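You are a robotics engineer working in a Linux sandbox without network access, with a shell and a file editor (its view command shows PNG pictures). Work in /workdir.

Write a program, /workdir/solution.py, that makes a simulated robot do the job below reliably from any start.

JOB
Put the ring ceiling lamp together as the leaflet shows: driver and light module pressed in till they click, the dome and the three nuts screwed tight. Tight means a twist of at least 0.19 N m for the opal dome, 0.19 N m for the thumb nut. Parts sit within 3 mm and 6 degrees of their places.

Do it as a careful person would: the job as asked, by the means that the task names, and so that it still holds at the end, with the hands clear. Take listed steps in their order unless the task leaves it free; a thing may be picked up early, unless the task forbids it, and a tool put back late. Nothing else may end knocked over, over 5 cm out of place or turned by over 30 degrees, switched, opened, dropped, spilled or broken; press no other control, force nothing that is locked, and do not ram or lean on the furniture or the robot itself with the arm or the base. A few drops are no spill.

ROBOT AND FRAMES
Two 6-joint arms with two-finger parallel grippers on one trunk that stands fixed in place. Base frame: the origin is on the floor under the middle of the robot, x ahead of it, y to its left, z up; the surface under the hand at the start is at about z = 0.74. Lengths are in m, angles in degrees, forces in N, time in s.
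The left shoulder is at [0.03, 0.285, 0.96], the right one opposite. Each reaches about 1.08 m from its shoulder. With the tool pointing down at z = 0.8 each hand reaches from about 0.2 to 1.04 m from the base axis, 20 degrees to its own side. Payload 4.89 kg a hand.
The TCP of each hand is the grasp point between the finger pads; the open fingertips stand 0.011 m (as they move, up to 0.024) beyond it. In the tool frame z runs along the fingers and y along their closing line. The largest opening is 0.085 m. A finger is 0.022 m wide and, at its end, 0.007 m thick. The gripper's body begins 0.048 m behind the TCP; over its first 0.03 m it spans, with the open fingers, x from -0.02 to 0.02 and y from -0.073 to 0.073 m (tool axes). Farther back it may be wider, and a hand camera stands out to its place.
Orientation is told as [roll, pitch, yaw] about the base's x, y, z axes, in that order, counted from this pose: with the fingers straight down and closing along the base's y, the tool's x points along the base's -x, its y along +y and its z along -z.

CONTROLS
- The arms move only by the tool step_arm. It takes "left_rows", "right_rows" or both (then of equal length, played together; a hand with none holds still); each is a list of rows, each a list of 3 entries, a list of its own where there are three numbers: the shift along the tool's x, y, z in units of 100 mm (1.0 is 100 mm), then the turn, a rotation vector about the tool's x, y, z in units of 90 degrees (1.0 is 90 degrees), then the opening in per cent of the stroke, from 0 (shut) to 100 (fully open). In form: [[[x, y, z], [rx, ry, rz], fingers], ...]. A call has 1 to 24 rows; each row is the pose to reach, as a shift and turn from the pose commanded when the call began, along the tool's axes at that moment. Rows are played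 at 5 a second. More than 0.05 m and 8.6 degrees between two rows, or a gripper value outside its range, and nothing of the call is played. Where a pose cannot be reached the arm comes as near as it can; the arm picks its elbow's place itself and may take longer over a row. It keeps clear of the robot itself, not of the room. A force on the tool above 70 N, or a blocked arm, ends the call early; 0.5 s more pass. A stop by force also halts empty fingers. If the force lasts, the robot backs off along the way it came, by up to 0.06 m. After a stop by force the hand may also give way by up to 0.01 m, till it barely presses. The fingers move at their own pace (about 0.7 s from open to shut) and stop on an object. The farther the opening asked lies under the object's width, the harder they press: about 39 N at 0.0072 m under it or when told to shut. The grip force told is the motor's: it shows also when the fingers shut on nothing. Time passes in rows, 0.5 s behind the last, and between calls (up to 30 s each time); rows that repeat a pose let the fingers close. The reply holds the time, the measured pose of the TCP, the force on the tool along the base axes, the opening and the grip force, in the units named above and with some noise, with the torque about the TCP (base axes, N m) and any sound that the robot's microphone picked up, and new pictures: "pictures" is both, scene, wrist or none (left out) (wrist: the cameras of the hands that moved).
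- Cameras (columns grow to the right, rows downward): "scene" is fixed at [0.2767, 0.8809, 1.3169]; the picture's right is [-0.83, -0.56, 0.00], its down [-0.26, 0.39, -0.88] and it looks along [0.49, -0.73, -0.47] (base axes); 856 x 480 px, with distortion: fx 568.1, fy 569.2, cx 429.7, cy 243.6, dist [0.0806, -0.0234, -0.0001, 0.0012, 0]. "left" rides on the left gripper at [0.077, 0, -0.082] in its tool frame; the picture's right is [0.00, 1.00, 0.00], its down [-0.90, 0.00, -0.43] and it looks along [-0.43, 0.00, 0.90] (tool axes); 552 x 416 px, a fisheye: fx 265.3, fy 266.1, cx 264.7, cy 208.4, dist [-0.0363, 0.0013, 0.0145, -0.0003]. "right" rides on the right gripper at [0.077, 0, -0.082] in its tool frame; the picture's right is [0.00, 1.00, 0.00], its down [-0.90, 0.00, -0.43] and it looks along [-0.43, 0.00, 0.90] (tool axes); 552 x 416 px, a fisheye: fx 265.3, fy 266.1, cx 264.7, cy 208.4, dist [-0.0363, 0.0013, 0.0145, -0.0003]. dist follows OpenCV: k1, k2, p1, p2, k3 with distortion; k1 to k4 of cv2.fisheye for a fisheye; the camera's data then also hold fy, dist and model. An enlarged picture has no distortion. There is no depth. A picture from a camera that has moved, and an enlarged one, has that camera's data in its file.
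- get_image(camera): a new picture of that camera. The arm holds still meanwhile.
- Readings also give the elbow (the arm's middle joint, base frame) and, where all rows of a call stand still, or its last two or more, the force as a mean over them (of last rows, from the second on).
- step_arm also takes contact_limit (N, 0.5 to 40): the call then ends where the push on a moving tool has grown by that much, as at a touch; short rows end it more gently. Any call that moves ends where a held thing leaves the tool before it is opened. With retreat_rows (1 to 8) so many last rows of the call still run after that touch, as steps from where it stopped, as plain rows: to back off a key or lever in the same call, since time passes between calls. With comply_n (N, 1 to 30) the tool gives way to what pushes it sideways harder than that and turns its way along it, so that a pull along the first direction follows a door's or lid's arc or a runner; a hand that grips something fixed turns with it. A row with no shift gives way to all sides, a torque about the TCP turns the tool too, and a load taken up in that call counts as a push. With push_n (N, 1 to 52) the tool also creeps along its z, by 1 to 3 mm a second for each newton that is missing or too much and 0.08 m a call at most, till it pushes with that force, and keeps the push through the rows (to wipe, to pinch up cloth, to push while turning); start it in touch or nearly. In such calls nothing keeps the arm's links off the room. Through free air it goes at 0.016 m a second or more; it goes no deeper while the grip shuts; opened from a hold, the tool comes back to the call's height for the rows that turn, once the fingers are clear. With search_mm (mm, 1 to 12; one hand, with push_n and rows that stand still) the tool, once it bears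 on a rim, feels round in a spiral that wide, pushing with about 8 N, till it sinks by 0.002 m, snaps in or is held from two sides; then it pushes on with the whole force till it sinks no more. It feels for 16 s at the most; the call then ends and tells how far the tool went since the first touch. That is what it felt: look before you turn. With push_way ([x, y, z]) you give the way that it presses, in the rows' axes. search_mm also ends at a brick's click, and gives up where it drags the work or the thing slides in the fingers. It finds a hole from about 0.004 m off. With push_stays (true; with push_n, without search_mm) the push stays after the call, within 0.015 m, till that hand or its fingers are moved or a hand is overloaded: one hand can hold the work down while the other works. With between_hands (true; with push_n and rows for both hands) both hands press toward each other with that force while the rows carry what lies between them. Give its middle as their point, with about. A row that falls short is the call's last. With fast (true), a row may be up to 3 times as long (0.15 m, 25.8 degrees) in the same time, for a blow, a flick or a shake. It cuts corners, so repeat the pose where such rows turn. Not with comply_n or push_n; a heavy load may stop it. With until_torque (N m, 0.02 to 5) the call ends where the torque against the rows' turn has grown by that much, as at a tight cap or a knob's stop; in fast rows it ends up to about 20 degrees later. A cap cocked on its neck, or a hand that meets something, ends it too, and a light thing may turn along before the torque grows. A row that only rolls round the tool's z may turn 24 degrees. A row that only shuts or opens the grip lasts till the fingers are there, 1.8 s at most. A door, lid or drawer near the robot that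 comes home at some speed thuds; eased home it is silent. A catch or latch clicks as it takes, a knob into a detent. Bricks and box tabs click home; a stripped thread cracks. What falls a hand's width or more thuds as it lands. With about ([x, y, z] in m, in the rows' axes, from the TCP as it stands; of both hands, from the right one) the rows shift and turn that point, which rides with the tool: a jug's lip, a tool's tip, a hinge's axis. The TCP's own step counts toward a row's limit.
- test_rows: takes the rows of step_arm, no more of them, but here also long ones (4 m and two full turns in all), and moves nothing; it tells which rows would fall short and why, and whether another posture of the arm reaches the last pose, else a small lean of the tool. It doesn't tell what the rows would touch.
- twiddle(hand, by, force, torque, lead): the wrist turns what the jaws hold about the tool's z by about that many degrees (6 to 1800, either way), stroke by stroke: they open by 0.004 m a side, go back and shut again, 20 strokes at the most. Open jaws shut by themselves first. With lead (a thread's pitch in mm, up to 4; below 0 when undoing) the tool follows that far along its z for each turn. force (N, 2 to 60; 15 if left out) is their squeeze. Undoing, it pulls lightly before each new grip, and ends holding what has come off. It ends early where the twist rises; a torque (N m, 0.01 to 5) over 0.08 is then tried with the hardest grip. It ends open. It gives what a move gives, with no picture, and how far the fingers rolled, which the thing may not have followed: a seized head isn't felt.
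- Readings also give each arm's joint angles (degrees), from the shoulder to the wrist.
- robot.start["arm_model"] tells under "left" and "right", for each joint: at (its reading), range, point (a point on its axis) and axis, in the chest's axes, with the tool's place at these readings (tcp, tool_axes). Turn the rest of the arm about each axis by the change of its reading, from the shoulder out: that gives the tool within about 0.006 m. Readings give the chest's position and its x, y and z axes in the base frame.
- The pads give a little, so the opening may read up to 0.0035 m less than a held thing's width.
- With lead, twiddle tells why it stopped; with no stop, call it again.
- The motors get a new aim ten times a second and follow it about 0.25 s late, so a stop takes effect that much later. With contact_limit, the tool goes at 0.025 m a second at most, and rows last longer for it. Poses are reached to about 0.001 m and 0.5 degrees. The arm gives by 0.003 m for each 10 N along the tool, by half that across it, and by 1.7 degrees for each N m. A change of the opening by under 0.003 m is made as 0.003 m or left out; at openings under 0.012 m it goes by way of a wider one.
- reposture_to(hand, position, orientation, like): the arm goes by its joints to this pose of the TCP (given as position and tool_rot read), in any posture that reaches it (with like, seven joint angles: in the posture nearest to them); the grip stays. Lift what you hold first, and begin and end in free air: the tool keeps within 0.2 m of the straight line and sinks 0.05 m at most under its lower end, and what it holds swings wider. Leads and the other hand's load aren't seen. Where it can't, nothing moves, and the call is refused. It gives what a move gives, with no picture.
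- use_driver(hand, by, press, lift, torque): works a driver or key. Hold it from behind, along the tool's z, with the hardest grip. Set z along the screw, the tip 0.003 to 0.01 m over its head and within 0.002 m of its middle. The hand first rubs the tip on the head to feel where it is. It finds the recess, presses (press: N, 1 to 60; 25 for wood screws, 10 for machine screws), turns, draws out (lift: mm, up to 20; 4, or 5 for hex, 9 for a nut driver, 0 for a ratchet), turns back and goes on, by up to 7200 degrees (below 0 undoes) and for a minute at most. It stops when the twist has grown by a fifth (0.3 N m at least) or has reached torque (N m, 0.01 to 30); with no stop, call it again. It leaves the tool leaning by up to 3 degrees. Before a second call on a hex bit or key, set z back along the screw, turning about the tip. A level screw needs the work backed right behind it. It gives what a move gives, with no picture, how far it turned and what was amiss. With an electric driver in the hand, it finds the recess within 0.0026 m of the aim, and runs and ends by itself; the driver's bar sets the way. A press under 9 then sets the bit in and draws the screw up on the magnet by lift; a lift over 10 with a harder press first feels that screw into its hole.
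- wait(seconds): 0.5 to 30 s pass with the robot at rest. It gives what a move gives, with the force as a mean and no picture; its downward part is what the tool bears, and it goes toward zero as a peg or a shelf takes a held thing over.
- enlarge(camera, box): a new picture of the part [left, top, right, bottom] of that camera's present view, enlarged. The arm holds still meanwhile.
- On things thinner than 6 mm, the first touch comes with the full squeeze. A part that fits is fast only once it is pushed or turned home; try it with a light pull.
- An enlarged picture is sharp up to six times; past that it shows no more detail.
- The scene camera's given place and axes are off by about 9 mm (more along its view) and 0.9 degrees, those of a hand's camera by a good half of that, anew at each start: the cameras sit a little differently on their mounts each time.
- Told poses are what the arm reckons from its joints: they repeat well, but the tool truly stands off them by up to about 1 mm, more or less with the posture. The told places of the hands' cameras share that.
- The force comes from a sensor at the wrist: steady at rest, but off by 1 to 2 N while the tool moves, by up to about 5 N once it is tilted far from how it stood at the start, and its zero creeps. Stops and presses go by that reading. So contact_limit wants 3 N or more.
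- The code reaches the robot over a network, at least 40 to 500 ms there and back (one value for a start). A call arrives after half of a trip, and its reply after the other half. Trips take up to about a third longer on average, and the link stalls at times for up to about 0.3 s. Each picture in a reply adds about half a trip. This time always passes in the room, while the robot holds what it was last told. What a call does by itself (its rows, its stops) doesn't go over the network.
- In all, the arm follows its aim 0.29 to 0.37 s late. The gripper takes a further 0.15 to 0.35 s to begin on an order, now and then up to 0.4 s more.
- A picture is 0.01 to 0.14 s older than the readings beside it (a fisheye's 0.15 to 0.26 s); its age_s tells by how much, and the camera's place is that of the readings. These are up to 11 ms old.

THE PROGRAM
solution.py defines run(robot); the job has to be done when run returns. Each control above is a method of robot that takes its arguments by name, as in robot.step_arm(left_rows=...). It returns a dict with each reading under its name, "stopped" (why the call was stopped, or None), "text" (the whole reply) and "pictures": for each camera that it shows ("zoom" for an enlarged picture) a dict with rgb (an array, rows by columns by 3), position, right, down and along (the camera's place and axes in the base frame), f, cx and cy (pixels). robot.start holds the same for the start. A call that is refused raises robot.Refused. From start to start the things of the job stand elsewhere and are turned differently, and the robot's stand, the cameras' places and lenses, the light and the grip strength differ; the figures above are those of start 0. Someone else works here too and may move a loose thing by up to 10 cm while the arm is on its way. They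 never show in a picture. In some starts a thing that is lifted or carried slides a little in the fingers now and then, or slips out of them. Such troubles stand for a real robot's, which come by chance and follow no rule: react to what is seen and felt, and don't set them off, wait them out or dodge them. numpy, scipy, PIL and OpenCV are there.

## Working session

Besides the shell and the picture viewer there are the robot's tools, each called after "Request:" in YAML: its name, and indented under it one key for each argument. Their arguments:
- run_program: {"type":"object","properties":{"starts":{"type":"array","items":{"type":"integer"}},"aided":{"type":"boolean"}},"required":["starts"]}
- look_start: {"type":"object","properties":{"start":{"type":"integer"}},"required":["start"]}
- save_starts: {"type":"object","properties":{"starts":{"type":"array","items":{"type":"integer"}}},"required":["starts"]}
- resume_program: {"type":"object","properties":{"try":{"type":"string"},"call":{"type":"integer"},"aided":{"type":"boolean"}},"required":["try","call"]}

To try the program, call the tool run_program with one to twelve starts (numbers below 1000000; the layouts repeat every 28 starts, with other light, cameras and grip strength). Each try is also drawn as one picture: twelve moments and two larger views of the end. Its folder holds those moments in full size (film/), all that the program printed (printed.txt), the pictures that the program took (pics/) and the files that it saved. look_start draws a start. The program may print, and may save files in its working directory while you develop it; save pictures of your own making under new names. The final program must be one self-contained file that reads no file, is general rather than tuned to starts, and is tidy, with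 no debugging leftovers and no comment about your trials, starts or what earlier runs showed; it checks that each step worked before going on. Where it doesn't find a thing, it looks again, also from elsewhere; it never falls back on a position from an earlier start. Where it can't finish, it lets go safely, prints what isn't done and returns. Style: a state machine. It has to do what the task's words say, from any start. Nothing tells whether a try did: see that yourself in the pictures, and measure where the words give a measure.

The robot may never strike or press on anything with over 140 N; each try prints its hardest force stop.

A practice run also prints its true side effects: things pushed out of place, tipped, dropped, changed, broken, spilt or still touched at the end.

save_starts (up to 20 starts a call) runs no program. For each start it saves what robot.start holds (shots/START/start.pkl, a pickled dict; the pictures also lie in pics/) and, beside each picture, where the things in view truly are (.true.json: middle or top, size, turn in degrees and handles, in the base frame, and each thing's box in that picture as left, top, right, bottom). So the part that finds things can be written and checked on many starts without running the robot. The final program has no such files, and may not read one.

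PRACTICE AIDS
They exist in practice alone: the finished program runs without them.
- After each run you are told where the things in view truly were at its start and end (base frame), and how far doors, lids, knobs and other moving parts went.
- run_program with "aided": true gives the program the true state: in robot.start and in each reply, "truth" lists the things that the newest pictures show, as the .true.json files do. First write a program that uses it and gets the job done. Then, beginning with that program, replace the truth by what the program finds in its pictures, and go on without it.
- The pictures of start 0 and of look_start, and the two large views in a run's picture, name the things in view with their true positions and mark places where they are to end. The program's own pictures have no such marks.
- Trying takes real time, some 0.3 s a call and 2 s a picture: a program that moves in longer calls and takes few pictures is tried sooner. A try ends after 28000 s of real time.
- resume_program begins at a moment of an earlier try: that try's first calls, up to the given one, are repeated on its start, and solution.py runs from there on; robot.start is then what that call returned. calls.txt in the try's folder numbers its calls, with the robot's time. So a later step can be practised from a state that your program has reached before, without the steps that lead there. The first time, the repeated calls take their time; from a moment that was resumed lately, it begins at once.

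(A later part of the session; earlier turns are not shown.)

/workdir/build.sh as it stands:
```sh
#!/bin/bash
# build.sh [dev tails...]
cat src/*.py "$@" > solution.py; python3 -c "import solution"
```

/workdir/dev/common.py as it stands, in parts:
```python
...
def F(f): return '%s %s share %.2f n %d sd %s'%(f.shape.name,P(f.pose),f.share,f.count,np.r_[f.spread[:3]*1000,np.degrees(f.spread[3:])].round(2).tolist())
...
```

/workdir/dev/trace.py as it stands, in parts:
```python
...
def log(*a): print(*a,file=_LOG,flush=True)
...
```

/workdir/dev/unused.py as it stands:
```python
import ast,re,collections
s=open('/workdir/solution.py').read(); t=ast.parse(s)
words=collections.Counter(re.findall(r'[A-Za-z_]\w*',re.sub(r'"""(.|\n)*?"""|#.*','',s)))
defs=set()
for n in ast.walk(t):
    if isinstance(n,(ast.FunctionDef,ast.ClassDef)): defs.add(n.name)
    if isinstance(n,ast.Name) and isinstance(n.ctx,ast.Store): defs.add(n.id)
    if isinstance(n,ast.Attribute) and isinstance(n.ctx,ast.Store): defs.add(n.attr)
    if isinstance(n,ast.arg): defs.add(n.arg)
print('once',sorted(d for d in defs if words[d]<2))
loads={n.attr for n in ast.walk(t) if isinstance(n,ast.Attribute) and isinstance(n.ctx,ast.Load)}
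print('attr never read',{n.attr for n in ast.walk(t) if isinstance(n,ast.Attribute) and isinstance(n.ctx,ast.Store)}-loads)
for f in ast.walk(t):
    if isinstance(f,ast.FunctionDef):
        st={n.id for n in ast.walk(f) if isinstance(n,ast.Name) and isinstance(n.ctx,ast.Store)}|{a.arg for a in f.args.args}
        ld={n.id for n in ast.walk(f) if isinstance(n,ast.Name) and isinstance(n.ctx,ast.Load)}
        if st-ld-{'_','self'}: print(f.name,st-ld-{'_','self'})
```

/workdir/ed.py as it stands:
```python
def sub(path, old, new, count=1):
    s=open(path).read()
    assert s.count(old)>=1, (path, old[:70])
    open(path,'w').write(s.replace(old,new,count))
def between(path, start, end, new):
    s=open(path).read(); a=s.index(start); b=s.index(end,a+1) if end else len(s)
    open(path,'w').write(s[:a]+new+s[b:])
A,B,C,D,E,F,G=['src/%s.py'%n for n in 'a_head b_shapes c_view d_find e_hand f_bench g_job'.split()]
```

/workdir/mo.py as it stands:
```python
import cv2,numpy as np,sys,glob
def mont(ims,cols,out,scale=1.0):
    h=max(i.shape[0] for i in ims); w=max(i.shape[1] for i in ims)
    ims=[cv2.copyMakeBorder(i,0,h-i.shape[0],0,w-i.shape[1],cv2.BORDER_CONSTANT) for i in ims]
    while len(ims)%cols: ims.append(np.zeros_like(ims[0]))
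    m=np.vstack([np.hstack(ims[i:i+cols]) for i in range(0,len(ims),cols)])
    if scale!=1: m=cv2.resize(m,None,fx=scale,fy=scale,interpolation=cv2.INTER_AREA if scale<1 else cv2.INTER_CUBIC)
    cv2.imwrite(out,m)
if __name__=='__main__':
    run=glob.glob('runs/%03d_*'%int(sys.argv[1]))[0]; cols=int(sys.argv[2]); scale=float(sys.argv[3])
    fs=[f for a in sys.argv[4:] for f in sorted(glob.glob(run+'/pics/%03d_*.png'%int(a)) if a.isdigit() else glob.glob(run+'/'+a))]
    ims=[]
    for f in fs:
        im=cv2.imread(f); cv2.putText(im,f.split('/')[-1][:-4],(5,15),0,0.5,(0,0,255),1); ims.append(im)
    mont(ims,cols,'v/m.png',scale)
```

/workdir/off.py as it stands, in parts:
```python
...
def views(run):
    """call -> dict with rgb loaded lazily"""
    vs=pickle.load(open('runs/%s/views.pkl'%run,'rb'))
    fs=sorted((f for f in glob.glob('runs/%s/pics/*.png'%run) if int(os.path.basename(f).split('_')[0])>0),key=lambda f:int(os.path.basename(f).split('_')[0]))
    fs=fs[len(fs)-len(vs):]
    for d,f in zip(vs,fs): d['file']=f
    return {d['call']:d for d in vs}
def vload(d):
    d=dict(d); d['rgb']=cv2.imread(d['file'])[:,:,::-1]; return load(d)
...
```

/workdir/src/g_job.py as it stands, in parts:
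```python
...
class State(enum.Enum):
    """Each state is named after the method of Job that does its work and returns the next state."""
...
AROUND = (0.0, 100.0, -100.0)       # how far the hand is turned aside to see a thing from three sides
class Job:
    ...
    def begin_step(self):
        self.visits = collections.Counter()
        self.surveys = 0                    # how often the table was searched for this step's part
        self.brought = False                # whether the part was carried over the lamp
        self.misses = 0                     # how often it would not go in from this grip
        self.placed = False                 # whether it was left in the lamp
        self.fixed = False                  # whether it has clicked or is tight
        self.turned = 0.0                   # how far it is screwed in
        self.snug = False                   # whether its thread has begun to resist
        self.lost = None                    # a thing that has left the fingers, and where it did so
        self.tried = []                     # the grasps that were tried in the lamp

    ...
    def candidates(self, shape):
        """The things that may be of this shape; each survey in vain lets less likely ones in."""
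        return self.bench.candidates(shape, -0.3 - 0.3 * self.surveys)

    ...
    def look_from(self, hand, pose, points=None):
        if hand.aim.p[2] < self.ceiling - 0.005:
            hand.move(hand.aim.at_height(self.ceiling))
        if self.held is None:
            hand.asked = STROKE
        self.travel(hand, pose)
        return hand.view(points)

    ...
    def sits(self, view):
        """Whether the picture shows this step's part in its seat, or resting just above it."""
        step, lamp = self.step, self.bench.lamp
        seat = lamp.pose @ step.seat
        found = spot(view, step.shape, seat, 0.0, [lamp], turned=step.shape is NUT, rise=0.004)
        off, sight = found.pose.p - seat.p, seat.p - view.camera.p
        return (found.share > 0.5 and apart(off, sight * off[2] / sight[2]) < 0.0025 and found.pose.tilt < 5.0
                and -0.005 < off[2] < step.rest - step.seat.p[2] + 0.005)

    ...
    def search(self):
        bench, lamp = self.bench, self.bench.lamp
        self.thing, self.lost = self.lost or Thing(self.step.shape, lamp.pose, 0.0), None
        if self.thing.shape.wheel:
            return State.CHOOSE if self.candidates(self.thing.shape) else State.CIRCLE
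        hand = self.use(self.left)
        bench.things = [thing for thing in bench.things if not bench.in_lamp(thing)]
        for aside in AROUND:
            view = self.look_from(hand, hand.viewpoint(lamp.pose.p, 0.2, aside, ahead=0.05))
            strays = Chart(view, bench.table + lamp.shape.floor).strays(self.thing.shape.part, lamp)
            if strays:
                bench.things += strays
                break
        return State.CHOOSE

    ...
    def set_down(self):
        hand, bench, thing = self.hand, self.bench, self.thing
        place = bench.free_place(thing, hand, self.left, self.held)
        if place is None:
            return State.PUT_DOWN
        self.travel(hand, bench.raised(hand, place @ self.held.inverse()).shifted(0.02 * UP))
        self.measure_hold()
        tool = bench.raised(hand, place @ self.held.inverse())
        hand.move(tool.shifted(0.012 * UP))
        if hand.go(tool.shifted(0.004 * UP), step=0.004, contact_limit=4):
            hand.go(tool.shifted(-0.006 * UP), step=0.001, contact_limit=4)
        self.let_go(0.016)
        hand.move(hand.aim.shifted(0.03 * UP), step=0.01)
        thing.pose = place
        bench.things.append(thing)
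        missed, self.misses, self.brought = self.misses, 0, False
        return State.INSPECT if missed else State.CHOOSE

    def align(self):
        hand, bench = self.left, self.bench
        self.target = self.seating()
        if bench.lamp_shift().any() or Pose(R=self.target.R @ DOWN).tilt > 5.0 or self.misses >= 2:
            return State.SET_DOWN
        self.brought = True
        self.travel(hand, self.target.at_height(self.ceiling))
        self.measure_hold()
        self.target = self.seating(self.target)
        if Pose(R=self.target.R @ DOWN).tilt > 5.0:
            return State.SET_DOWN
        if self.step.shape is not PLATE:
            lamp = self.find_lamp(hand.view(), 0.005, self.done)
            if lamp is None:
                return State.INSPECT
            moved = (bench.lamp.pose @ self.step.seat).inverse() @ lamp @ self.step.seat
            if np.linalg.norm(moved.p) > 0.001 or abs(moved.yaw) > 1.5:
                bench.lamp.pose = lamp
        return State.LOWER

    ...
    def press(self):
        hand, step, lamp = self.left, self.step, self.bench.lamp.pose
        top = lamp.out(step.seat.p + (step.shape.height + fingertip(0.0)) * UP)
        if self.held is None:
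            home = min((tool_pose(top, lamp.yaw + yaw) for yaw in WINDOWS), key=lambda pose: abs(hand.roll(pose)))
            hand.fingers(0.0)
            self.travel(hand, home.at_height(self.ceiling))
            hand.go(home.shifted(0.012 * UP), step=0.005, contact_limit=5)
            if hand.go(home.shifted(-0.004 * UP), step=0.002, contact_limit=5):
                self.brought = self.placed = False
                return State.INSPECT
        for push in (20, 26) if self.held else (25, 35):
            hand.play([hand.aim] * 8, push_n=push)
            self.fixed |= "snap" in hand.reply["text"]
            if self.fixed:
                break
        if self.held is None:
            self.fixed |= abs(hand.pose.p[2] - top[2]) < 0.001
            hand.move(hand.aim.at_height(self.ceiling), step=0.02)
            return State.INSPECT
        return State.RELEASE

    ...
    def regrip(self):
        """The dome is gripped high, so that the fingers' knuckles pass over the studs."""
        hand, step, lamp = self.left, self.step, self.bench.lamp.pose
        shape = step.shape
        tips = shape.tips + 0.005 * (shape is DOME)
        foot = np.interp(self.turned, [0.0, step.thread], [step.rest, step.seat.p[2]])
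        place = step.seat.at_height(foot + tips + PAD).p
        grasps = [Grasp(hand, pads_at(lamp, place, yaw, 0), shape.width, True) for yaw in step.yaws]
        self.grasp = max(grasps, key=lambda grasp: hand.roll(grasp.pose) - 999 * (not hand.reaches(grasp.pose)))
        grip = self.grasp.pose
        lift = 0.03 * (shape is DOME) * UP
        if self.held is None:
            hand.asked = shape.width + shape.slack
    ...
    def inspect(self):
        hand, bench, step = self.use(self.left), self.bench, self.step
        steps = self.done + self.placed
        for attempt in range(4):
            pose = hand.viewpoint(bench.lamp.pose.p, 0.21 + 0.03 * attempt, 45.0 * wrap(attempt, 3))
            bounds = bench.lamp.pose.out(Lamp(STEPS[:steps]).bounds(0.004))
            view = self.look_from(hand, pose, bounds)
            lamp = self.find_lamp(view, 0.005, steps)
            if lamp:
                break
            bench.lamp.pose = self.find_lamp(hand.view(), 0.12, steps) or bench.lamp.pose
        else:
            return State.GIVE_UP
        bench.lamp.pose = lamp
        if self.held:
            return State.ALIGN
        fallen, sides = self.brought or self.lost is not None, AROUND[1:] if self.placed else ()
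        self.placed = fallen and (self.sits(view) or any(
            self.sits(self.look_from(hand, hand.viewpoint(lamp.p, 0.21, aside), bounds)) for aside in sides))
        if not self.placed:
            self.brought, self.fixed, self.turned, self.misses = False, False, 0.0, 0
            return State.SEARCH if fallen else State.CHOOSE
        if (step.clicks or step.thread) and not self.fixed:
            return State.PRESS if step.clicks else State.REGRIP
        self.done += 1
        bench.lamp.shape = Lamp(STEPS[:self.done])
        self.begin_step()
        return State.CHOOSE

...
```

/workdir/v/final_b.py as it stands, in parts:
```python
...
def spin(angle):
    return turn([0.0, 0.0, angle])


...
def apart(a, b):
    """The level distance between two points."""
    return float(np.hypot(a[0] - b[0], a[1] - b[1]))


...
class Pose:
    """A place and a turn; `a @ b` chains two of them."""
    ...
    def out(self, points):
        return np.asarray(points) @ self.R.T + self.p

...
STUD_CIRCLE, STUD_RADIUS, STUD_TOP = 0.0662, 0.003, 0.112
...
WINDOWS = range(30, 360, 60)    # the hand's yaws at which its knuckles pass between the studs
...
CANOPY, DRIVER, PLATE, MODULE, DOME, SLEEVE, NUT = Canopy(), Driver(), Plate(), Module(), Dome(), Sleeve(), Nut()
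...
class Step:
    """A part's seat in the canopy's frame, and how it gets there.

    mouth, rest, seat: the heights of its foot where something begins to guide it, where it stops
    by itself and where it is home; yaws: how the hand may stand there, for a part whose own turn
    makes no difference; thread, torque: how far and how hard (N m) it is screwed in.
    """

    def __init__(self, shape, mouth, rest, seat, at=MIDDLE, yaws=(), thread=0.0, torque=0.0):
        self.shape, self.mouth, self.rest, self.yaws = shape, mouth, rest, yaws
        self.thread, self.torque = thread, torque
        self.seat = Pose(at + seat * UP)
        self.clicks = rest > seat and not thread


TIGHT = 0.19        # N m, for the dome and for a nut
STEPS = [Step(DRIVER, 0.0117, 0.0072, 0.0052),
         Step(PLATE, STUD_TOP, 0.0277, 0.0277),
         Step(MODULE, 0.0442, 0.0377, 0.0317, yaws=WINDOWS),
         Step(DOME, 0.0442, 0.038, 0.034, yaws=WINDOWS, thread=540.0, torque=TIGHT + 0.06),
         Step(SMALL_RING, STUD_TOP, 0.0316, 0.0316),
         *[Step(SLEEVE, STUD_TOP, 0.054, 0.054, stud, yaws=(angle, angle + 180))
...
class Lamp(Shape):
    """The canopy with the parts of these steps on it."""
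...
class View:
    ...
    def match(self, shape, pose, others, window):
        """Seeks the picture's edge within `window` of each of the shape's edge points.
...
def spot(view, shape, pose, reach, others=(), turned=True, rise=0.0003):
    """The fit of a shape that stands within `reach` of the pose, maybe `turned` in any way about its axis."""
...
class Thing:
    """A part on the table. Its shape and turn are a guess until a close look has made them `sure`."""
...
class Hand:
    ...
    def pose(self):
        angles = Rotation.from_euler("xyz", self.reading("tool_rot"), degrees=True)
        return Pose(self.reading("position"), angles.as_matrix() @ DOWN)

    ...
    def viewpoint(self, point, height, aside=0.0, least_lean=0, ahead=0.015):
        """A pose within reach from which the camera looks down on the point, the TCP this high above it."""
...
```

View /workdir/v/m.png

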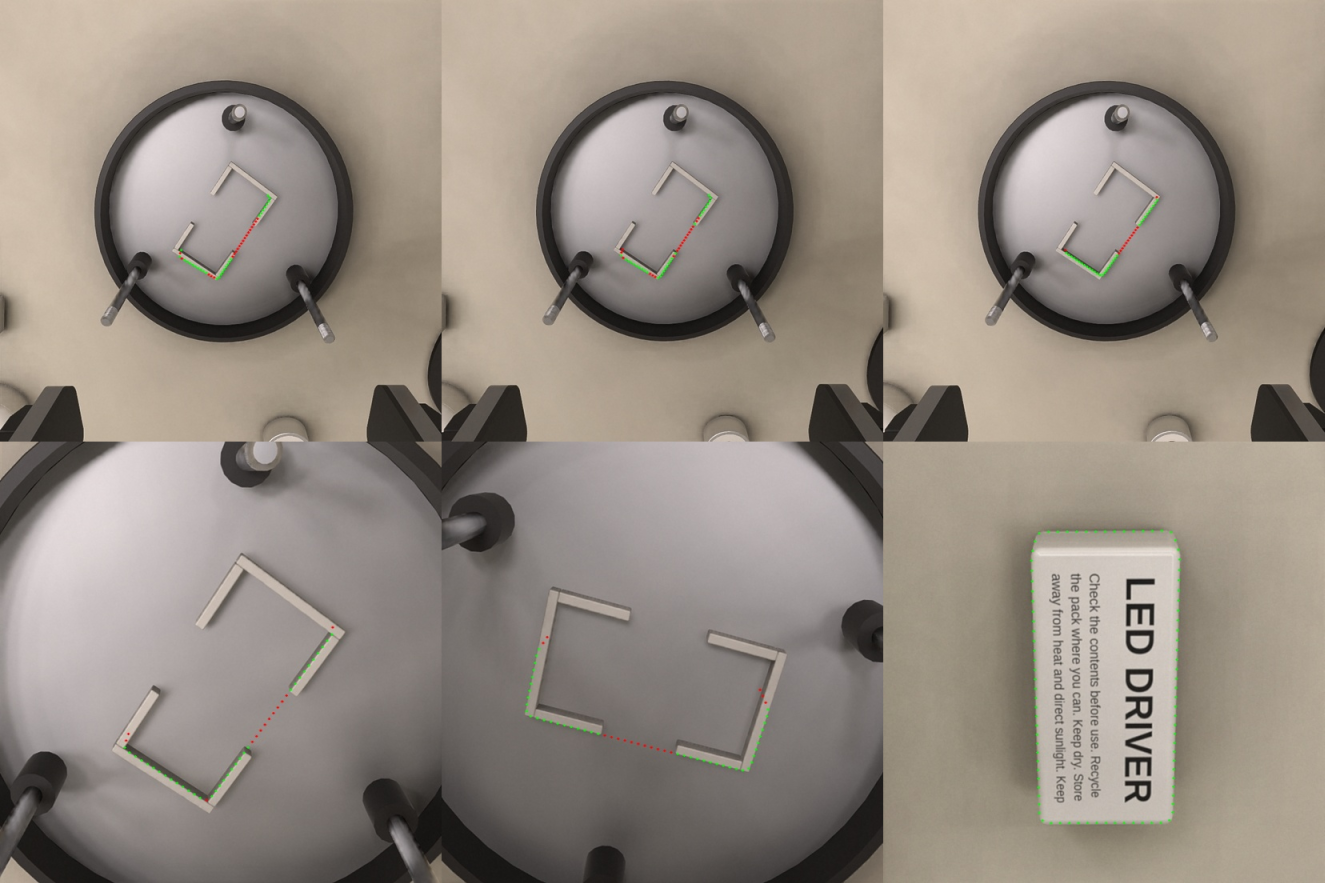

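```bash
cd /workdir; cat > q.py <<'E'
import glob,re,collections,numpy as np
S=collections.defaultdict(list); R=collections.defaultdict(collections.Counter); Z=[]
for f in sorted(glob.glob('runs/0*/log.txt')):
    if f[5:8] not in('025','030','032','036','037','040','045'): continue
    prev=cur=None; n=collections.Counter(); key=None;k=0
    for l in open(f):
        m=re.match(r'c\d+ t\d+ cpu\d+ (\w+) ([a-z ]*?)(?: turned -?\d+)? w',l)
        if m:
            prev,cur=cur,m.group(1); part=m.group(2)
            if cur=='LOWER': k+=1
            if prev=='LOWER' and cur in('RELEASE','PRESS','TURN'): R[part][k]+=1; k=0
            if prev=='LOWER' and cur=='ALIGN': Z.append((part,f[5:-8],last))
        if ' l ' in l and ' p[' in l: last=l.strip()[:75]
        m=re.match(r'\s+f\d+ pic\d+ spot ([a-z ]+) \(.* sh ([\d.]+)',l)
        if m and cur=='INSPECT' and m.group(1)!='lamp': S[m.group(1),prev=='RELEASE'].append(float(m.group(2)))
for k in sorted(S): print(k,len(S[k]),sorted(S[k])[:5] if k[1] else sorted(S[k])[::-1][:12])
for k in R: print(k,dict(R[k]))
for z in sorted(Z): print(z)
E
python3 q.py; wc -l v/mc2.txt; grep -v "{}" v/mc2.txt; grep FAIL v/mc2.txt
```

```text
('cover plate', False) 4 [0.35, 0.27, 0.25, 0.24]
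('cover plate', True) 75 [0.9, 0.9, 0.9, 0.9, 0.9]
('dome', False) 3 [1.0, 1.0, 1.0]
('dome', True) 75 [1.0, 1.0, 1.0, 1.0, 1.0]
('driver', False) 7 [0.78, 0.77, 0.74, 0.61, 0.6, 0.56, 0.56]
('driver', True) 75 [0.95, 0.97, 0.97, 0.97, 0.97]
('large ring', False) 5 [0.17, 0.11, 0.1, 0.08, 0.06]
('large ring', True) 70 [0.69, 0.7, 0.7, 0.7, 0.71]
('light module', True) 75 [0.66, 0.72, 0.8, 0.82, 0.83]
('nut', False) 6 [0.07, 0.06, 0.04, 0.03, 0.0, 0.0]
('nut', True) 180 [0.08, 0.53, 0.6, 0.61, 0.62]
('sleeve', False) 8 [0.2, 0.15, 0.14, 0.12, 0.07, 0.07, 0.0, 0.0]
('sleeve', True) 219 [0.64, 0.66, 0.66, 0.67, 0.67]
('small ring', False) 3 [0.11, 0.1, 0.04]
('small ring', True) 74 [0.76, 0.77, 0.77, 0.77, 0.78]
driver {1: 73, 3: 1, 2: 1}
cover plate {1: 72, 2: 3}
light module {1: 75}
dome {1: 75}
small ring {1: 74}
sleeve {1: 219}
large ring {1: 69, 2: 1}
nut {1: 179, 2: 1}
('cover plate', '036_start144', 'c164 l con8,com2 p[800.4, 61.4, 862.9] F[0.4, -0.1, -0.8] T[-0.01, -0.02, 0')
('cover plate', '045_start70', 'c108 l con8,com2 p[712.2, 126.8, 863.1] F[-0.4, -0.3, -0.9] T[0.06, 0.13, -')
('cover plate', '045_start81', 'c131 l con8,com2 p[800.6, 88.6, 862.8] F[-1.0, -0.3, -1.9] T[0.05, -0.1, 0.')
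('driver', '025_start31', 'c75 l con6 p[675.7, 141.2, 776.8] F[-0.6, 0.0, -0.4] T[0.09, 0.02, -0.02] w')
('driver', '025_start31', 'c90 l con6 p[676.2, 140.9, 778.1] F[0.0, 0.3, -0.5] T[0.08, -0.01, 0.01] w6')
('driver', '037_start171', 'c79 l pus6,sea3 p[676.5, 142.6, 779.2] F[-0.6, 0.0, 1.8] T[0.03, -0.01, 0.0')
('large ring', '045_start72', 'c478 l con4 p[900.4, 320.1, 769.3] F[-0.1, 0.2, 0.8] T[-0.05, -0.04, 0.01] ')
('nut', '025_start4', 'c1018 l con8,com2 p[772.2, 107.8, 888.6] F[-0.5, 0.3, 2.4] T[-0.06, -0.14, ')
('nut', '025_start4', 'c784 l con6 p[772.3, 108.7, 882.0] F[-1.0, -0.4, 3.0] T[0.03, -0.05, 0.02] ')
('nut', '025_start4', 'c784 l con6 p[772.3, 108.7, 882.0] F[-1.0, -0.4, 3.0] T[0.03, -0.05, 0.02] ')
('nut', '025_start4', 'c875 l con8,com2 p[771.4, 108.0, 887.7] F[-0.3, -0.1, 2.5] T[-0.01, -0.11, ')
('nut', '025_start4', 'c887 l con8,com2 p[772.6, 108.0, 886.5] F[-0.6, -0.1, 2.5] T[0.01, -0.1, 0.')
('nut', '025_start4', 'c924 l con6 p[771.8, 107.3, 890.5] F[-0.5, 0.5, 2.8] T[-0.1, -0.08, 0.02] w')
('nut', '025_start4', 'c931 l con6 p[772.0, 108.8, 890.2] F[-0.7, -0.1, 2.0] T[0.0, -0.11, 0.01] w')
('nut', '025_start4', 'c938 l con4 p[800.0, 259.0, 769.9] F[-0.6, 0.1, 2.3] T[-0.02, -0.13, 0.02] ')
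('nut', '040_start42', 'c631 l con6 p[716.3, 194.2, 889.5] F[0.5, -0.2, 1.7] T[0.02, 0.04, 0.0] w24')
('nut', '040_start42', 'c638 l con6 p[717.0, 193.4, 889.8] F[0.2, -0.1, 1.4] T[0.01, 0.03, -0.01] w')
('nut', '040_start42', 'c671 l con6 p[716.8, 193.6, 889.3] F[0.7, -1.0, 2.0] T[0.12, 0.08, -0.01] w')
('nut', '040_start42', 'c678 l con6 p[716.6, 193.7, 889.2] F[0.5, -0.2, 1.8] T[0.03, 0.05, 0.01] w2')
('nut', '040_start42', 'c714 l con6 p[717.5, 193.5, 889.7] F[0.8, -0.5, 1.3] T[0.07, 0.09, 0.01] w2')
('nut', '040_start42', 'c722 l con6 p[718.3, 193.2, 889.3] F[0.2, 0.0, 2.2] T[0.01, 0.06, 0.01] w24')
('nut', '040_start42', 'c761 l con8,com2 p[717.7, 192.6, 884.6] F[0.9, -0.2, 2.0] T[0.06, 0.08, 0.0')
('nut', '040_start45', 'c926 l pus6,sea3 p[657.4, 48.1, 879.7] F[-1.1, 0.3, 0.1] T[-0.07, -0.11, 0.')
('sleeve', '030_start58', 'c631 l con8,com2 p[832.0, 63.3, 884.5] F[0.7, -0.1, 1.4] T[0.03, 0.04, 0.02')
('sleeve', '030_start58', 'c646 l pus6,sea3 p[832.3, 65.9, 827.2] F[0.8, -0.4, 0.7] T[0.05, -0.02, 0.0')
('sleeve', '030_start58', 'c687 l pus6,sea3 p[832.7, 67.1, 828.4] F[0.5, -0.9, 0.1] T[-0.04, -0.02, -0')
('sleeve', '030_start58', 'c703 l pus6,sea3 p[833.5, 66.1, 828.5] F[-1.1, 0.1, 0.8] T[0.18, 0.02, 0.02')
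('sleeve', '030_start58', 'c747 l pus6,sea3 p[832.6, 65.7, 826.2] F[0.2, 0.6, 1.0] T[0.1, 0.0, 0.0] w1')
('sleeve', '030_start58', 'c791 l pus6,sea3 p[832.9, 65.9, 826.5] F[-0.7, -0.1, 1.2] T[0.09, 0.05, 0.0')
('sleeve', '030_start58', 'c807 l pus6,sea3 p[831.0, 65.7, 826.2] F[-0.1, 0.2, 0.5] T[-0.02, 0.03, 0.0')
('sleeve', '030_start58', 'c847 l pus6,sea3 p[831.0, 66.6, 826.1] F[0.6, -0.4, 0.7] T[0.05, -0.05, 0.0')
20 v/mc2.txt
```

```bash
cd /workdir; cat > q.py <<'E'
from off import *
import re
from multiprocessing import Pool
def one(run):
    V=views(run); L=open('runs/%s/log.txt'%run).read().split('\n'); out=[]; done=0
    for i,l in enumerate(L):
        m=re.match(r'c\d+ t\d+ cpu\d+ INSPECT ',l)
        if not m or not any(' RELEASE ' in x for x in L[i-1:i]): continue
        a=re.search(r'pic(\d+) spot lamp',L[i+1]); b=re.match(r'\s+lamp \((\S+) (\S+) (\S+) l\S+ y(\S+)\)',L[i+2])
        done+=1
        if not(a and b) or done>=12 or done in(6,7,10): continue
        v=vload(V[int(a.group(1))]); x,y,z,yaw=map(float,b.groups()); lamp=Thing(Lamp(STEPS[:done]),Pose(np.array([x,y,z])/1000,spin(yaw)),1,True)
        step=STEPS[done]; seat=lamp.pose@step.seat
        f=spot(v,step.shape,seat,0.0,[lamp],turned=step.shape is NUT,rise=.004)
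        off,sight=f.pose.p-seat.p,seat.p-v.camera.p
        ok=apart(off,sight*off[2]/sight[2])<.0025 and f.pose.tilt<5 and -.005<off[2]<step.rest-step.seat.p[2]+.005
        out.append((step.shape.name,round(float(f.share),2),ok))
    return out
runs=[f.split('/')[1] for f in sorted(glob.glob('runs/0*/views.pkl')) if f[5:8] in('037','040','045') and f[5:16] not in('040_start42','040_start45')]
with Pool(2) as p: R=sum(p.map(one,runs),[])
for n in dict.fromkeys(r[0] for r in R): print(n,sum(r[0]==n for r in R),sorted([r[1] for r in R if r[0]==n and r[2]])[::-1][:8])
E
time OMP_NUM_THREADS=1 python3 q.py; grep -B7 -E "spot dome.*sh 1.00" runs/0{25,30,32,36,37,40,45}_*/log.txt | grep -B5 -A4 -E "RECOVER" | cut -c1-170 | head -40
```

```text
cover plate 33 [0.52, 0.52, 0.51, 0.45, 0.36, 0.3, 0.28, 0.27]
light module 33 [0.42, 0.27, 0.26, 0.26, 0.25, 0.25, 0.24, 0.24]
dome 33 [0.59, 0.54, 0.54, 0.5, 0.49, 0.48, 0.43, 0.42]
small ring 33 [0.18, 0.13, 0.12, 0.12, 0.12, 0.12, 0.1, 0.09]
sleeve 33 [0.17, 0.13, 0.12, 0.09, 0.07, 0.02, 0.02, 0.0]
large ring 33 [0.18, 0.15, 0.15, 0.15, 0.14, 0.14, 0.13, 0.13]
nut 66 [0.21, 0.17, 0.1, 0.1, 0.08, 0.08, 0.07, 0.06]
runs/045_start72/log.txt:     f036 pic184 spot dome (929.9 345.1 740.2 l0.0,-0.0 y-2.2) sh 1.00 n 90
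--
runs/045_start72/log.txt-c219 t405 cpu38 REGRIP dome turned 480 w54.7
runs/045_start72/log.txt-c229 t422 cpu38 TURN dome turned 480 w55.7
runs/045_start72/log.txt-     c230 l pus6,unt0.19 p[739.6, 181.1, 819.4] F[-1.5, 1.6, 5.7] T[-0.03, 0.09, -0.26] w53.1 g16 row 8: TORQUE 
runs/045_start72/log.txt-c230 t425 cpu38 RECOVER dome turned 529 w53.1
runs/045_start72/log.txt-c234 t434 cpu38 INSPECT dome turned 529 w64.4
runs/045_start72/log.txt-     f041 pic237 spot lamp (739.2 180.7 740.1 l0.0,-0.0 y-88.5) sh 0.83 n 306
runs/045_start72/log.txt-     lamp (738.9 180.7 740.0 l0.0,0.0 y-88.4)
runs/045_start72/log.txt:     f042 pic237 spot dome (739.2 180.7 774.8 l-0.1,-0.3 y-88.0) sh 1.00 n 90
--
runs/045_start78/log.txt:     f038 pic201 spot dome (860.4 179.5 739.9 l0.0,-0.0 y0.9) sh 1.00 n 90
--
runs/045_start78/log.txt-c233 t382 cpu45 TURN dome turned 300 w54.8
runs/045_start78/log.txt-     c234 l pus6,unt0.19 p[692.3, 27.3, 819.8] F[1.2, 1.5, 5.0] T[-0.01, -0.01, 0.02] w52.7 g27  
runs/045_start78/log.txt-     c235 l pus6,unt0.19 p[691.8, 26.8, 822.5] F[-1.2, 0.9, 6.5] T[-0.01, 0.07, -0.13] w49.1 g17 row 11: TORQUE 
runs/045_start78/log.txt-c235 t390 cpu45 RECOVER dome turned 531 w49.1
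runs/045_start78/log.txt-c239 t398 cpu45 INSPECT dome turned 531 w64.5
runs/045_start78/log.txt-     f043 pic242 spot lamp (692.1 27.3 740.0 l-0.0,0.0 y-89.9) sh 0.85 n 278
runs/045_start78/log.txt-     lamp (692.1 27.6 740.0 l0.0,0.0 y-89.9)
runs/045_start78/log.txt:     f044 pic242 spot dome (692.0 27.3 775.2 l-0.2,-0.2 y-89.6) sh 1.00 n 90
--
runs/045_start80/log.txt:     f078 pic440 spot dome (578.8 -221.8 739.7 l-0.0,-0.0 y0.9) sh 1.00 n 90
--
runs/045_start80/log.txt-c473 t829 cpu83 REGRIP dome turned 480 w55.3
runs/045_start80/log.txt-c483 t845 cpu83 TURN dome turned 480 w55.5
runs/045_start80/log.txt-     c484 l pus6,unt0.19 p[800.3, 26.7, 819.9] F[-1.9, 1.8, 4.9] T[-0.01, -0.02, -0.28] w52.7 g19 row 8: TORQUE 
runs/045_start80/log.txt-c484 t847 cpu83 RECOVER dome turned 528 w52.7
runs/045_start80/log.txt-c488 t856 cpu83 INSPECT dome turned 528 w64.5
runs/045_start80/log.txt-     f083 pic491 spot lamp (799.8 25.9 740.0 l-0.0,-0.0 y-63.1) sh 0.84 n 272
runs/045_start80/log.txt-     lamp (799.6 26.4 740.0 l0.0,0.0 y-63.5)
runs/045_start80/log.txt:     f084 pic491 spot dome (799.9 25.9 773.6 l-0.2,-0.2 y-63.6) sh 1.00 n 90
real	0m11.506s
user	0m17.546s
sys	0m0.557s
```

```bash
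cd /workdir; cat > dq.py <<'E'
import glob,re,sys
for f in sorted(sum((glob.glob('runs/%s_*/log.txt'%a) for a in sys.argv[1:]),[])):
    out=[];on=False
    for l in open(f):
        m=re.match(r'c\d+ t\d+ cpu\d+ (\w+) ([a-z ]*?)(?: turned (-?\d+))? w([\d.]+)',l)
        if m:
            on=m.group(2)=='dome' and m.group(1) in('TURN','TIGHTEN','REGRIP','RECOVER','RELEASE')
            if on: out.append('|%s%s w%s'%(m.group(1)[:3],m.group(3) or '',m.group(4)))
        m=re.search(r'p\[\S+ \S+ (\S+)\] F.* T\[\S+ \S+ (\S+)\] w(\S+) g(\d+)',l)
        if m and on: out.append('z%s T%s w%s%s'%(m.group(1)[1:],m.group(2),m.group(3),'!'*('TORQUE' in l)))
    print(f[5:-8],' '.join(out))
E
python3 dq.py 045; echo; python3 dq.py 040 | head -5
```

```text
045_start70 |TUR w57.2 z11.5 T0.05 w57.2 z10.3 T0.05 w57.2 |REG300 w57.2 |TUR300 w57.2 z14.3 T0.05 w57.2 z13.6 T-0.3 w57.5! |REG530 w57.5 |TIG530 w58.1 z14.9 T-0.23 w58.1! z14.8 T0.63 w58.1 |REL540 w58.1
045_start71 |TUR w58.1 z11.6 T0.07 w58.1 z10.4 T0.04 w58.1 |REG300 w58.1 |TUR300 w57.6 z15.2 T0.07 w57.6 z14.5 T-0.27 w57.6! |REG530 w57.6 |TIG530 w57.2 z13.8 T-0.34 w57.2! z13.4 T0.35 w57.2 |REL542 w57.2
045_start72 |TUR w57.3 z12.1 T0.06 w57.3 z11.8 T0.07 w57.3 |REG240 w57.3 |TUR240 w55.7 z18.6 T0.05 w54.7 z18.2 T0.06 w54.7 |REG480 w54.7 |TUR480 w55.7 z19.4 T-0.26 w53.1! |REC529 w53.1 |REG529 w85.1 |TIG529 w55.7 z19.4 T-0.21 w52.9! z20.5 T0.34 w51.3 |REL542 w51.3
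045_start73 |TUR w57.5 z11.3 T0.03 w57.5 z10.7 T0.02 w57.5 |REG240 w57.5 |TUR240 w58.0 z14.9 T0.04 w58.0 z14.3 T0.02 w58.0 |REG480 w58.0 |TUR480 w57.3 z14.6 T-0.3 w57.3! |REG530 w57.3 |TIG530 w58.0 z14.9 T-0.35 w58.0! z14.9 T0.78 w58.0 |REL540 w58.0
045_start74 |TUR w57.6 z10.9 T0.04 w57.6 z09.8 T0.04 w57.6 |REG300 w57.6 |TUR300 w58.0 z14.8 T0.04 w58.0 z14.1 T-0.28 w58.0! |REG529 w58.0 |TIG529 w58.0 z14.0 T-0.27 w58.0! z13.9 T0.53 w58.0 |REL541 w58.0
045_start75 |TUR w57.3 z11.8 T0.05 w57.3 z11.0 T0.06 w57.3 |REG240 w57.3 |TUR240 w57.7 z15.6 T0.06 w57.7 z14.7 T0.07 w57.7 |REG480 w57.7 |TUR480 w58.0 z14.2 T-0.27 w58.0! |REG527 w58.0 |TIG527 w58.0 z14.3 T-0.32 w58.0! z14.2 T0.34 w58.0 |REL539 w58.0
045_start76 
045_start77 |TUR w57.6 z12.2 T0.03 w57.1 z11.6 T0.03 w57.1 |REG240 w57.1 |TUR240 w55.7 z18.4 T0.03 w55.2 z17.7 T0.03 w54.7 |REG480 w54.7 |TUR480 w57.6 z13.7 T-0.24 w57.6! |REG527 w57.6 |TIG527 w55.7 z19.5 T-0.21 w53.3! z20.3 T0.29 w52.1 |REL538 w52.1
045_start78 |TUR w57.5 z11.2 T0.02 w57.5 z10.4 T0.03 w57.5 |REG300 w57.5 |TUR300 w54.8 z19.8 T0.02 w52.7 z22.5 T-0.13 w49.1! |REC531 w49.1 |REG531 w85.3 |TIG531 w54.4 z20.1 T-0.25 w51.7! z21.7 T0.32 w50.0 |REL544 w50.0
045_start79 |TUR w57.6 z11.1 T0.04 w57.6 z09.9 T0.03 w57.6 |REG240 w57.6 |TUR240 w57.1 z15.1 T0.03 w57.1 z14.3 T0.03 w57.1 |REG480 w57.1 |TUR480 w58.1 z13.5 T-0.26 w58.1! |REG527 w58.1 |TIG527 w57.6 z17.3 T-0.15 w55.7! z17.6 T0.35 w55.2 |REL541 w55.2
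045_start80 |TUR w58.0 z10.9 T0.03 w58.0 z10.0 T0.03 w58.0 |REG240 w58.0 |TUR240 w57.3 z18.1 T0.04 w55.3 z17.4 T0.03 w55.3 |REG480 w55.3 |TUR480 w55.5 z19.9 T-0.28 w52.7! |REC528 w52.7 |REG528 w85.3 |TIG528 w57.3 z14.9 T-0.19 w57.3! z15.0 T0.4 w57.3 |REL540 w57.3
045_start81 |TUR w57.0 z11.9 T0.05 w57.0 z11.2 T0.05 w57.0 |REG240 w57.0 |TUR240 w57.7 z15.2 T0.06 w57.7 z14.6 T0.05 w57.7 |REG480 w57.7 |TUR480 w58.1 z15.1 T-0.25 w58.1! |REG528 w58.1 |TIG528 w56.7 z19.1 T0.02 w53.6! z20.1 T0.37 w52.5 |REL540 w52.5

040_start42 |TUR w57.3 z11.9 T0.04 w57.3 z10.8 T0.04 w57.3 |REG300 w57.3 |TUR300 w57.5 z10.0 T-0.05 w57.5! z09.9 T0.03 w57.5 |REG330 w57.5 |TUR330 w58.0 z10.0 T-0.06 w58.0! |REG410 w58.0 |TIG410 w58.0 z09.6 T-0.05 w58.0! z09.5 T0.03 w58.0 |REL440 w58.0
040_start43 |TUR w57.9 z11.7 T0.06 w57.9 z10.4 T0.05 w57.9 |REG300 w57.9 |TUR300 w57.6 z10.7 T0.05 w57.6 z09.7 T-0.3 w57.6! |REG531 w57.6 |TIG531 w57.6 z09.6 T-0.32 w57.6! z09.5 T0.49 w57.6 |REL542 w57.6
040_start44 |TUR w57.2 z11.7 T0.05 w57.2 z10.9 T0.05 w57.2 |REG240 w57.2 |TUR240 w57.6 z10.3 T0.05 w57.6 z09.9 T-0.04 w57.6! |REG439 w57.6 |TIG439 w57.6 z10.0 T0.06 w57.6 |REG484 w57.6 |TUR484 w57.6 z09.9 T-0.28 w57.2! |REG528 w57.2 |TIG528 w58.0 z10.2 T-0.26 w58.0! z10.1 T0.49 w58.0 |REL539 w58.0
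040_start45 |TUR w57.2 z11.6 T0.05 w57.2 z11.0 T0.05 w57.2 |REG240 w57.2 |TUR240 w58.1 z10.1 T0.06 w58.1 z09.8 T-0.03 w58.1! |REG440 w58.1 |TIG440 w57.5 z09.3 T0.03 w57.5 |REG485 w57.5 |TUR485 w57.2 z09.6 T-0.25 w57.2! |REG528 w57.2 |TIG528 w57.5 z09.9 T-0.26 w57.5! z09.8 T0.37 w57.5 |REL539 w57.5
040_start46 |TUR w57.6 z11.7 T0.06 w57.6 z10.6 T0.07 w57.6 |REG300 w57.6 |TUR300 w57.6 z09.5 T0.08 w57.6 z08.8 T-0.3 w57.6! |REG532 w57.6 |TIG532 w57.6 z09.6 T-0.28 w57.6! z09.5 T1.07 w57.6 |REL542 w57.6
```

```bash
cd /workdir; cat > q.py <<'E'
from ed import *
sub(G,"tips = shape.tips + 0.005 * (shape is DOME)","tips = shape.tips + 0.0025 * (shape is DOME)")
sub(G,"found.share > 0.5 and apart(off, sight","found.share > step.proof and apart(off, sight")
sub(B,'''    makes no difference; thread, torque: how far and how hard (N m) it is screwed in.
''','''    makes no difference; thread, torque: how far and how hard (N m) it is screwed in;
    proof: the share of its edges that shows it to be there, since an empty seat has some of them too.
''')
sub(B,'''yaws=(), thread=0.0, torque=0.0):
        self.shape, self.mouth, self.rest, self.yaws = shape, mouth, rest, yaws
        self.thread, self.torque = thread, torque
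''','''yaws=(), thread=0.0, torque=0.0, proof=0.45):
        self.shape, self.mouth, self.rest, self.yaws = shape, mouth, rest, yaws
        self.thread, self.torque, self.proof = thread, torque, proof
''')
sub(B,"Step(DRIVER, 0.0117, 0.0072, 0.0052)","Step(DRIVER, 0.0117, 0.0072, 0.0052, proof=0.87)")
sub(B,"Step(PLATE, STUD_TOP, 0.0277, 0.0277)","Step(PLATE, STUD_TOP, 0.0277, 0.0277, proof=0.7)")
sub(B,"0.0317, yaws=WINDOWS)","0.0317, yaws=WINDOWS, proof=0.55)")
sub(B,"torque=TIGHT + 0.06)","torque=TIGHT + 0.06, proof=0.8)")
sub(G,'''        self.brought = False                # whether the part was carried over the lamp
''','')
sub(G,'''        missed, self.misses, self.brought = self.misses, 0, False
''','''        missed, self.misses = self.misses, 0
''')
sub(G,'''        self.brought = True
''','')
sub(G,'''                self.brought = self.placed = False
                return State.INSPECT
''','''                self.placed = False
                return State.SEARCH
''')
between(G,"        fallen, sides = self.brought","        if (step.clicks or step.thread) and not self.fixed:",'''        if not (self.placed or self.lost):
            return State.CHOOSE
        sides = AROUND[1:] if self.placed else ()
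        self.placed = self.sits(view) or any(
            self.sits(self.look_from(hand, hand.viewpoint(lamp.p, 0.21, aside), bounds)) for aside in sides)
        if not self.placed:
            self.fixed, self.turned, self.misses = False, 0.0, 0
            return State.SEARCH
''')
sub(G,'''            return State.CHOOSE if self.candidates(self.thing.shape) else State.CIRCLE
''','''            return State.CHOOSE if self.candidates(self.thing.shape) else State.CIRCLE
        if apart(self.thing.pose.p, lamp.pose.p) > 0.2:
            return State.CHOOSE
''')
E
python3 q.py; grep -n "brought\|self.misses" src/g_job.py; sed -n '/    def press/,/    def turn/p;/    def inspect/,/    def give_up/p' src/g_job.py
```

```text
66:        self.misses = 0                     # how often it would not go in from this grip
429:        missed, self.misses = self.misses, 0
435:        if bench.lamp_shift().any() or Pose(R=self.target.R @ DOWN).tilt > 5.0 or self.misses >= 2:
483:            self.misses += 1
531:            self.misses += 1
604:            self.fixed, self.turned, self.misses = False, 0.0, 0
    def press(self):
        hand, step, lamp = self.left, self.step, self.bench.lamp.pose
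        top = lamp.out(step.seat.p + (step.shape.height + fingertip(0.0)) * UP)
        if self.held is None:
            home = min((tool_pose(top, lamp.yaw + yaw) for yaw in WINDOWS), key=lambda pose: abs(hand.roll(pose)))
            hand.fingers(0.0)
            self.travel(hand, home.at_height(self.ceiling))
            hand.go(home.shifted(0.012 * UP), step=0.005, contact_limit=5)
            if hand.go(home.shifted(-0.004 * UP), step=0.002, contact_limit=5):
                self.placed = False
                return State.SEARCH
        for push in (20, 26) if self.held else (25, 35):
            hand.play([hand.aim] * 8, push_n=push)
            self.fixed |= "snap" in hand.reply["text"]
            if self.fixed:
                break
        if self.held is None:
            self.fixed |= abs(hand.pose.p[2] - top[2]) < 0.001
            hand.move(hand.aim.at_height(self.ceiling), step=0.02)
            return State.INSPECT
        return State.RELEASE

    def turn(self):
    def inspect(self):
        hand, bench, step = self.use(self.left), self.bench, self.step
        steps = self.done + self.placed
        for attempt in range(4):
            pose = hand.viewpoint(bench.lamp.pose.p, 0.21 + 0.03 * attempt, 45.0 * wrap(attempt, 3))
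            bounds = bench.lamp.pose.out(Lamp(STEPS[:steps]).bounds(0.004))
            view = self.look_from(hand, pose, bounds)
            lamp = self.find_lamp(view, 0.005, steps)
            if lamp:
                break
            bench.lamp.pose = self.find_lamp(hand.view(), 0.12, steps) or bench.lamp.pose
        else:
            return State.GIVE_UP
        bench.lamp.pose = lamp
        if self.held:
            return State.ALIGN
        if not (self.placed or self.lost):
            return State.CHOOSE
        sides = AROUND[1:] if self.placed else ()
        self.placed = self.sits(view) or any(
            self.sits(self.look_from(hand, hand.viewpoint(lamp.p, 0.21, aside), bounds)) for aside in sides)
        if not self.placed:
            self.fixed, self.turned, self.misses = False, 0.0, 0
            return State.SEARCH
        if (step.clicks or step.thread) and not self.fixed:
            return State.PRESS if step.clicks else State.REGRIP
        self.done += 1
        bench.lamp.shape = Lamp(STEPS[:self.done])
        self.begin_step()
        return State.CHOOSE

    def recover(self):
        hand, bench = self.hand, self.bench
        hand.rest()
        hand.aim, lost = hand.pose, self.held and not hand.laden
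        if lost:
            self.lost = Thing(self.thing.shape, bench.standing(hand.pose @ self.held), 0.0)
        if self.held and (self.placed or lost):
            self.let_go(self.thing.shape.slack)
        if hand.aim.p[2] < self.ceiling:
            hand.go(hand.aim.at_height(self.ceiling), step=0.005, contact_limit=15)
        if self.held:
            return State.ALIGN if self.grasp.final else State.SET_DOWN
        if lost:
            bench.note(self.look_from(hand, hand.viewpoint(self.lost.pose.p, 0.24)), self.missing)
        return State.INSPECT if bench.lamp else State.SURVEY

    def give_up(self):
```

```bash
cd /workdir; wc -l v/mc2.txt; grep -v "{}" v/mc2.txt; grep FAIL v/mc2.txt; ./build.sh; python3 dev/unused.py | head -2 | cut -c1-300; awk 'length>120' solution.py | head; cp solution.py v/final_b.py; ./build.sh dev/trace.py; rm -f log.txt
```

```text
41 v/mc2.txt
FAIL 040_start43 169 done 0 picks 4 cpu 2 {}
once ['__iter__', '__matmul__', 'align', 'choose', 'draw_lamp', 'finish', 'give_up', 'inspect', 'look', 'pick', 'press', 'put_down', 'recover', 'regrip', 'release', 'search', 'survey', 'tighten']
attr never read set()
```

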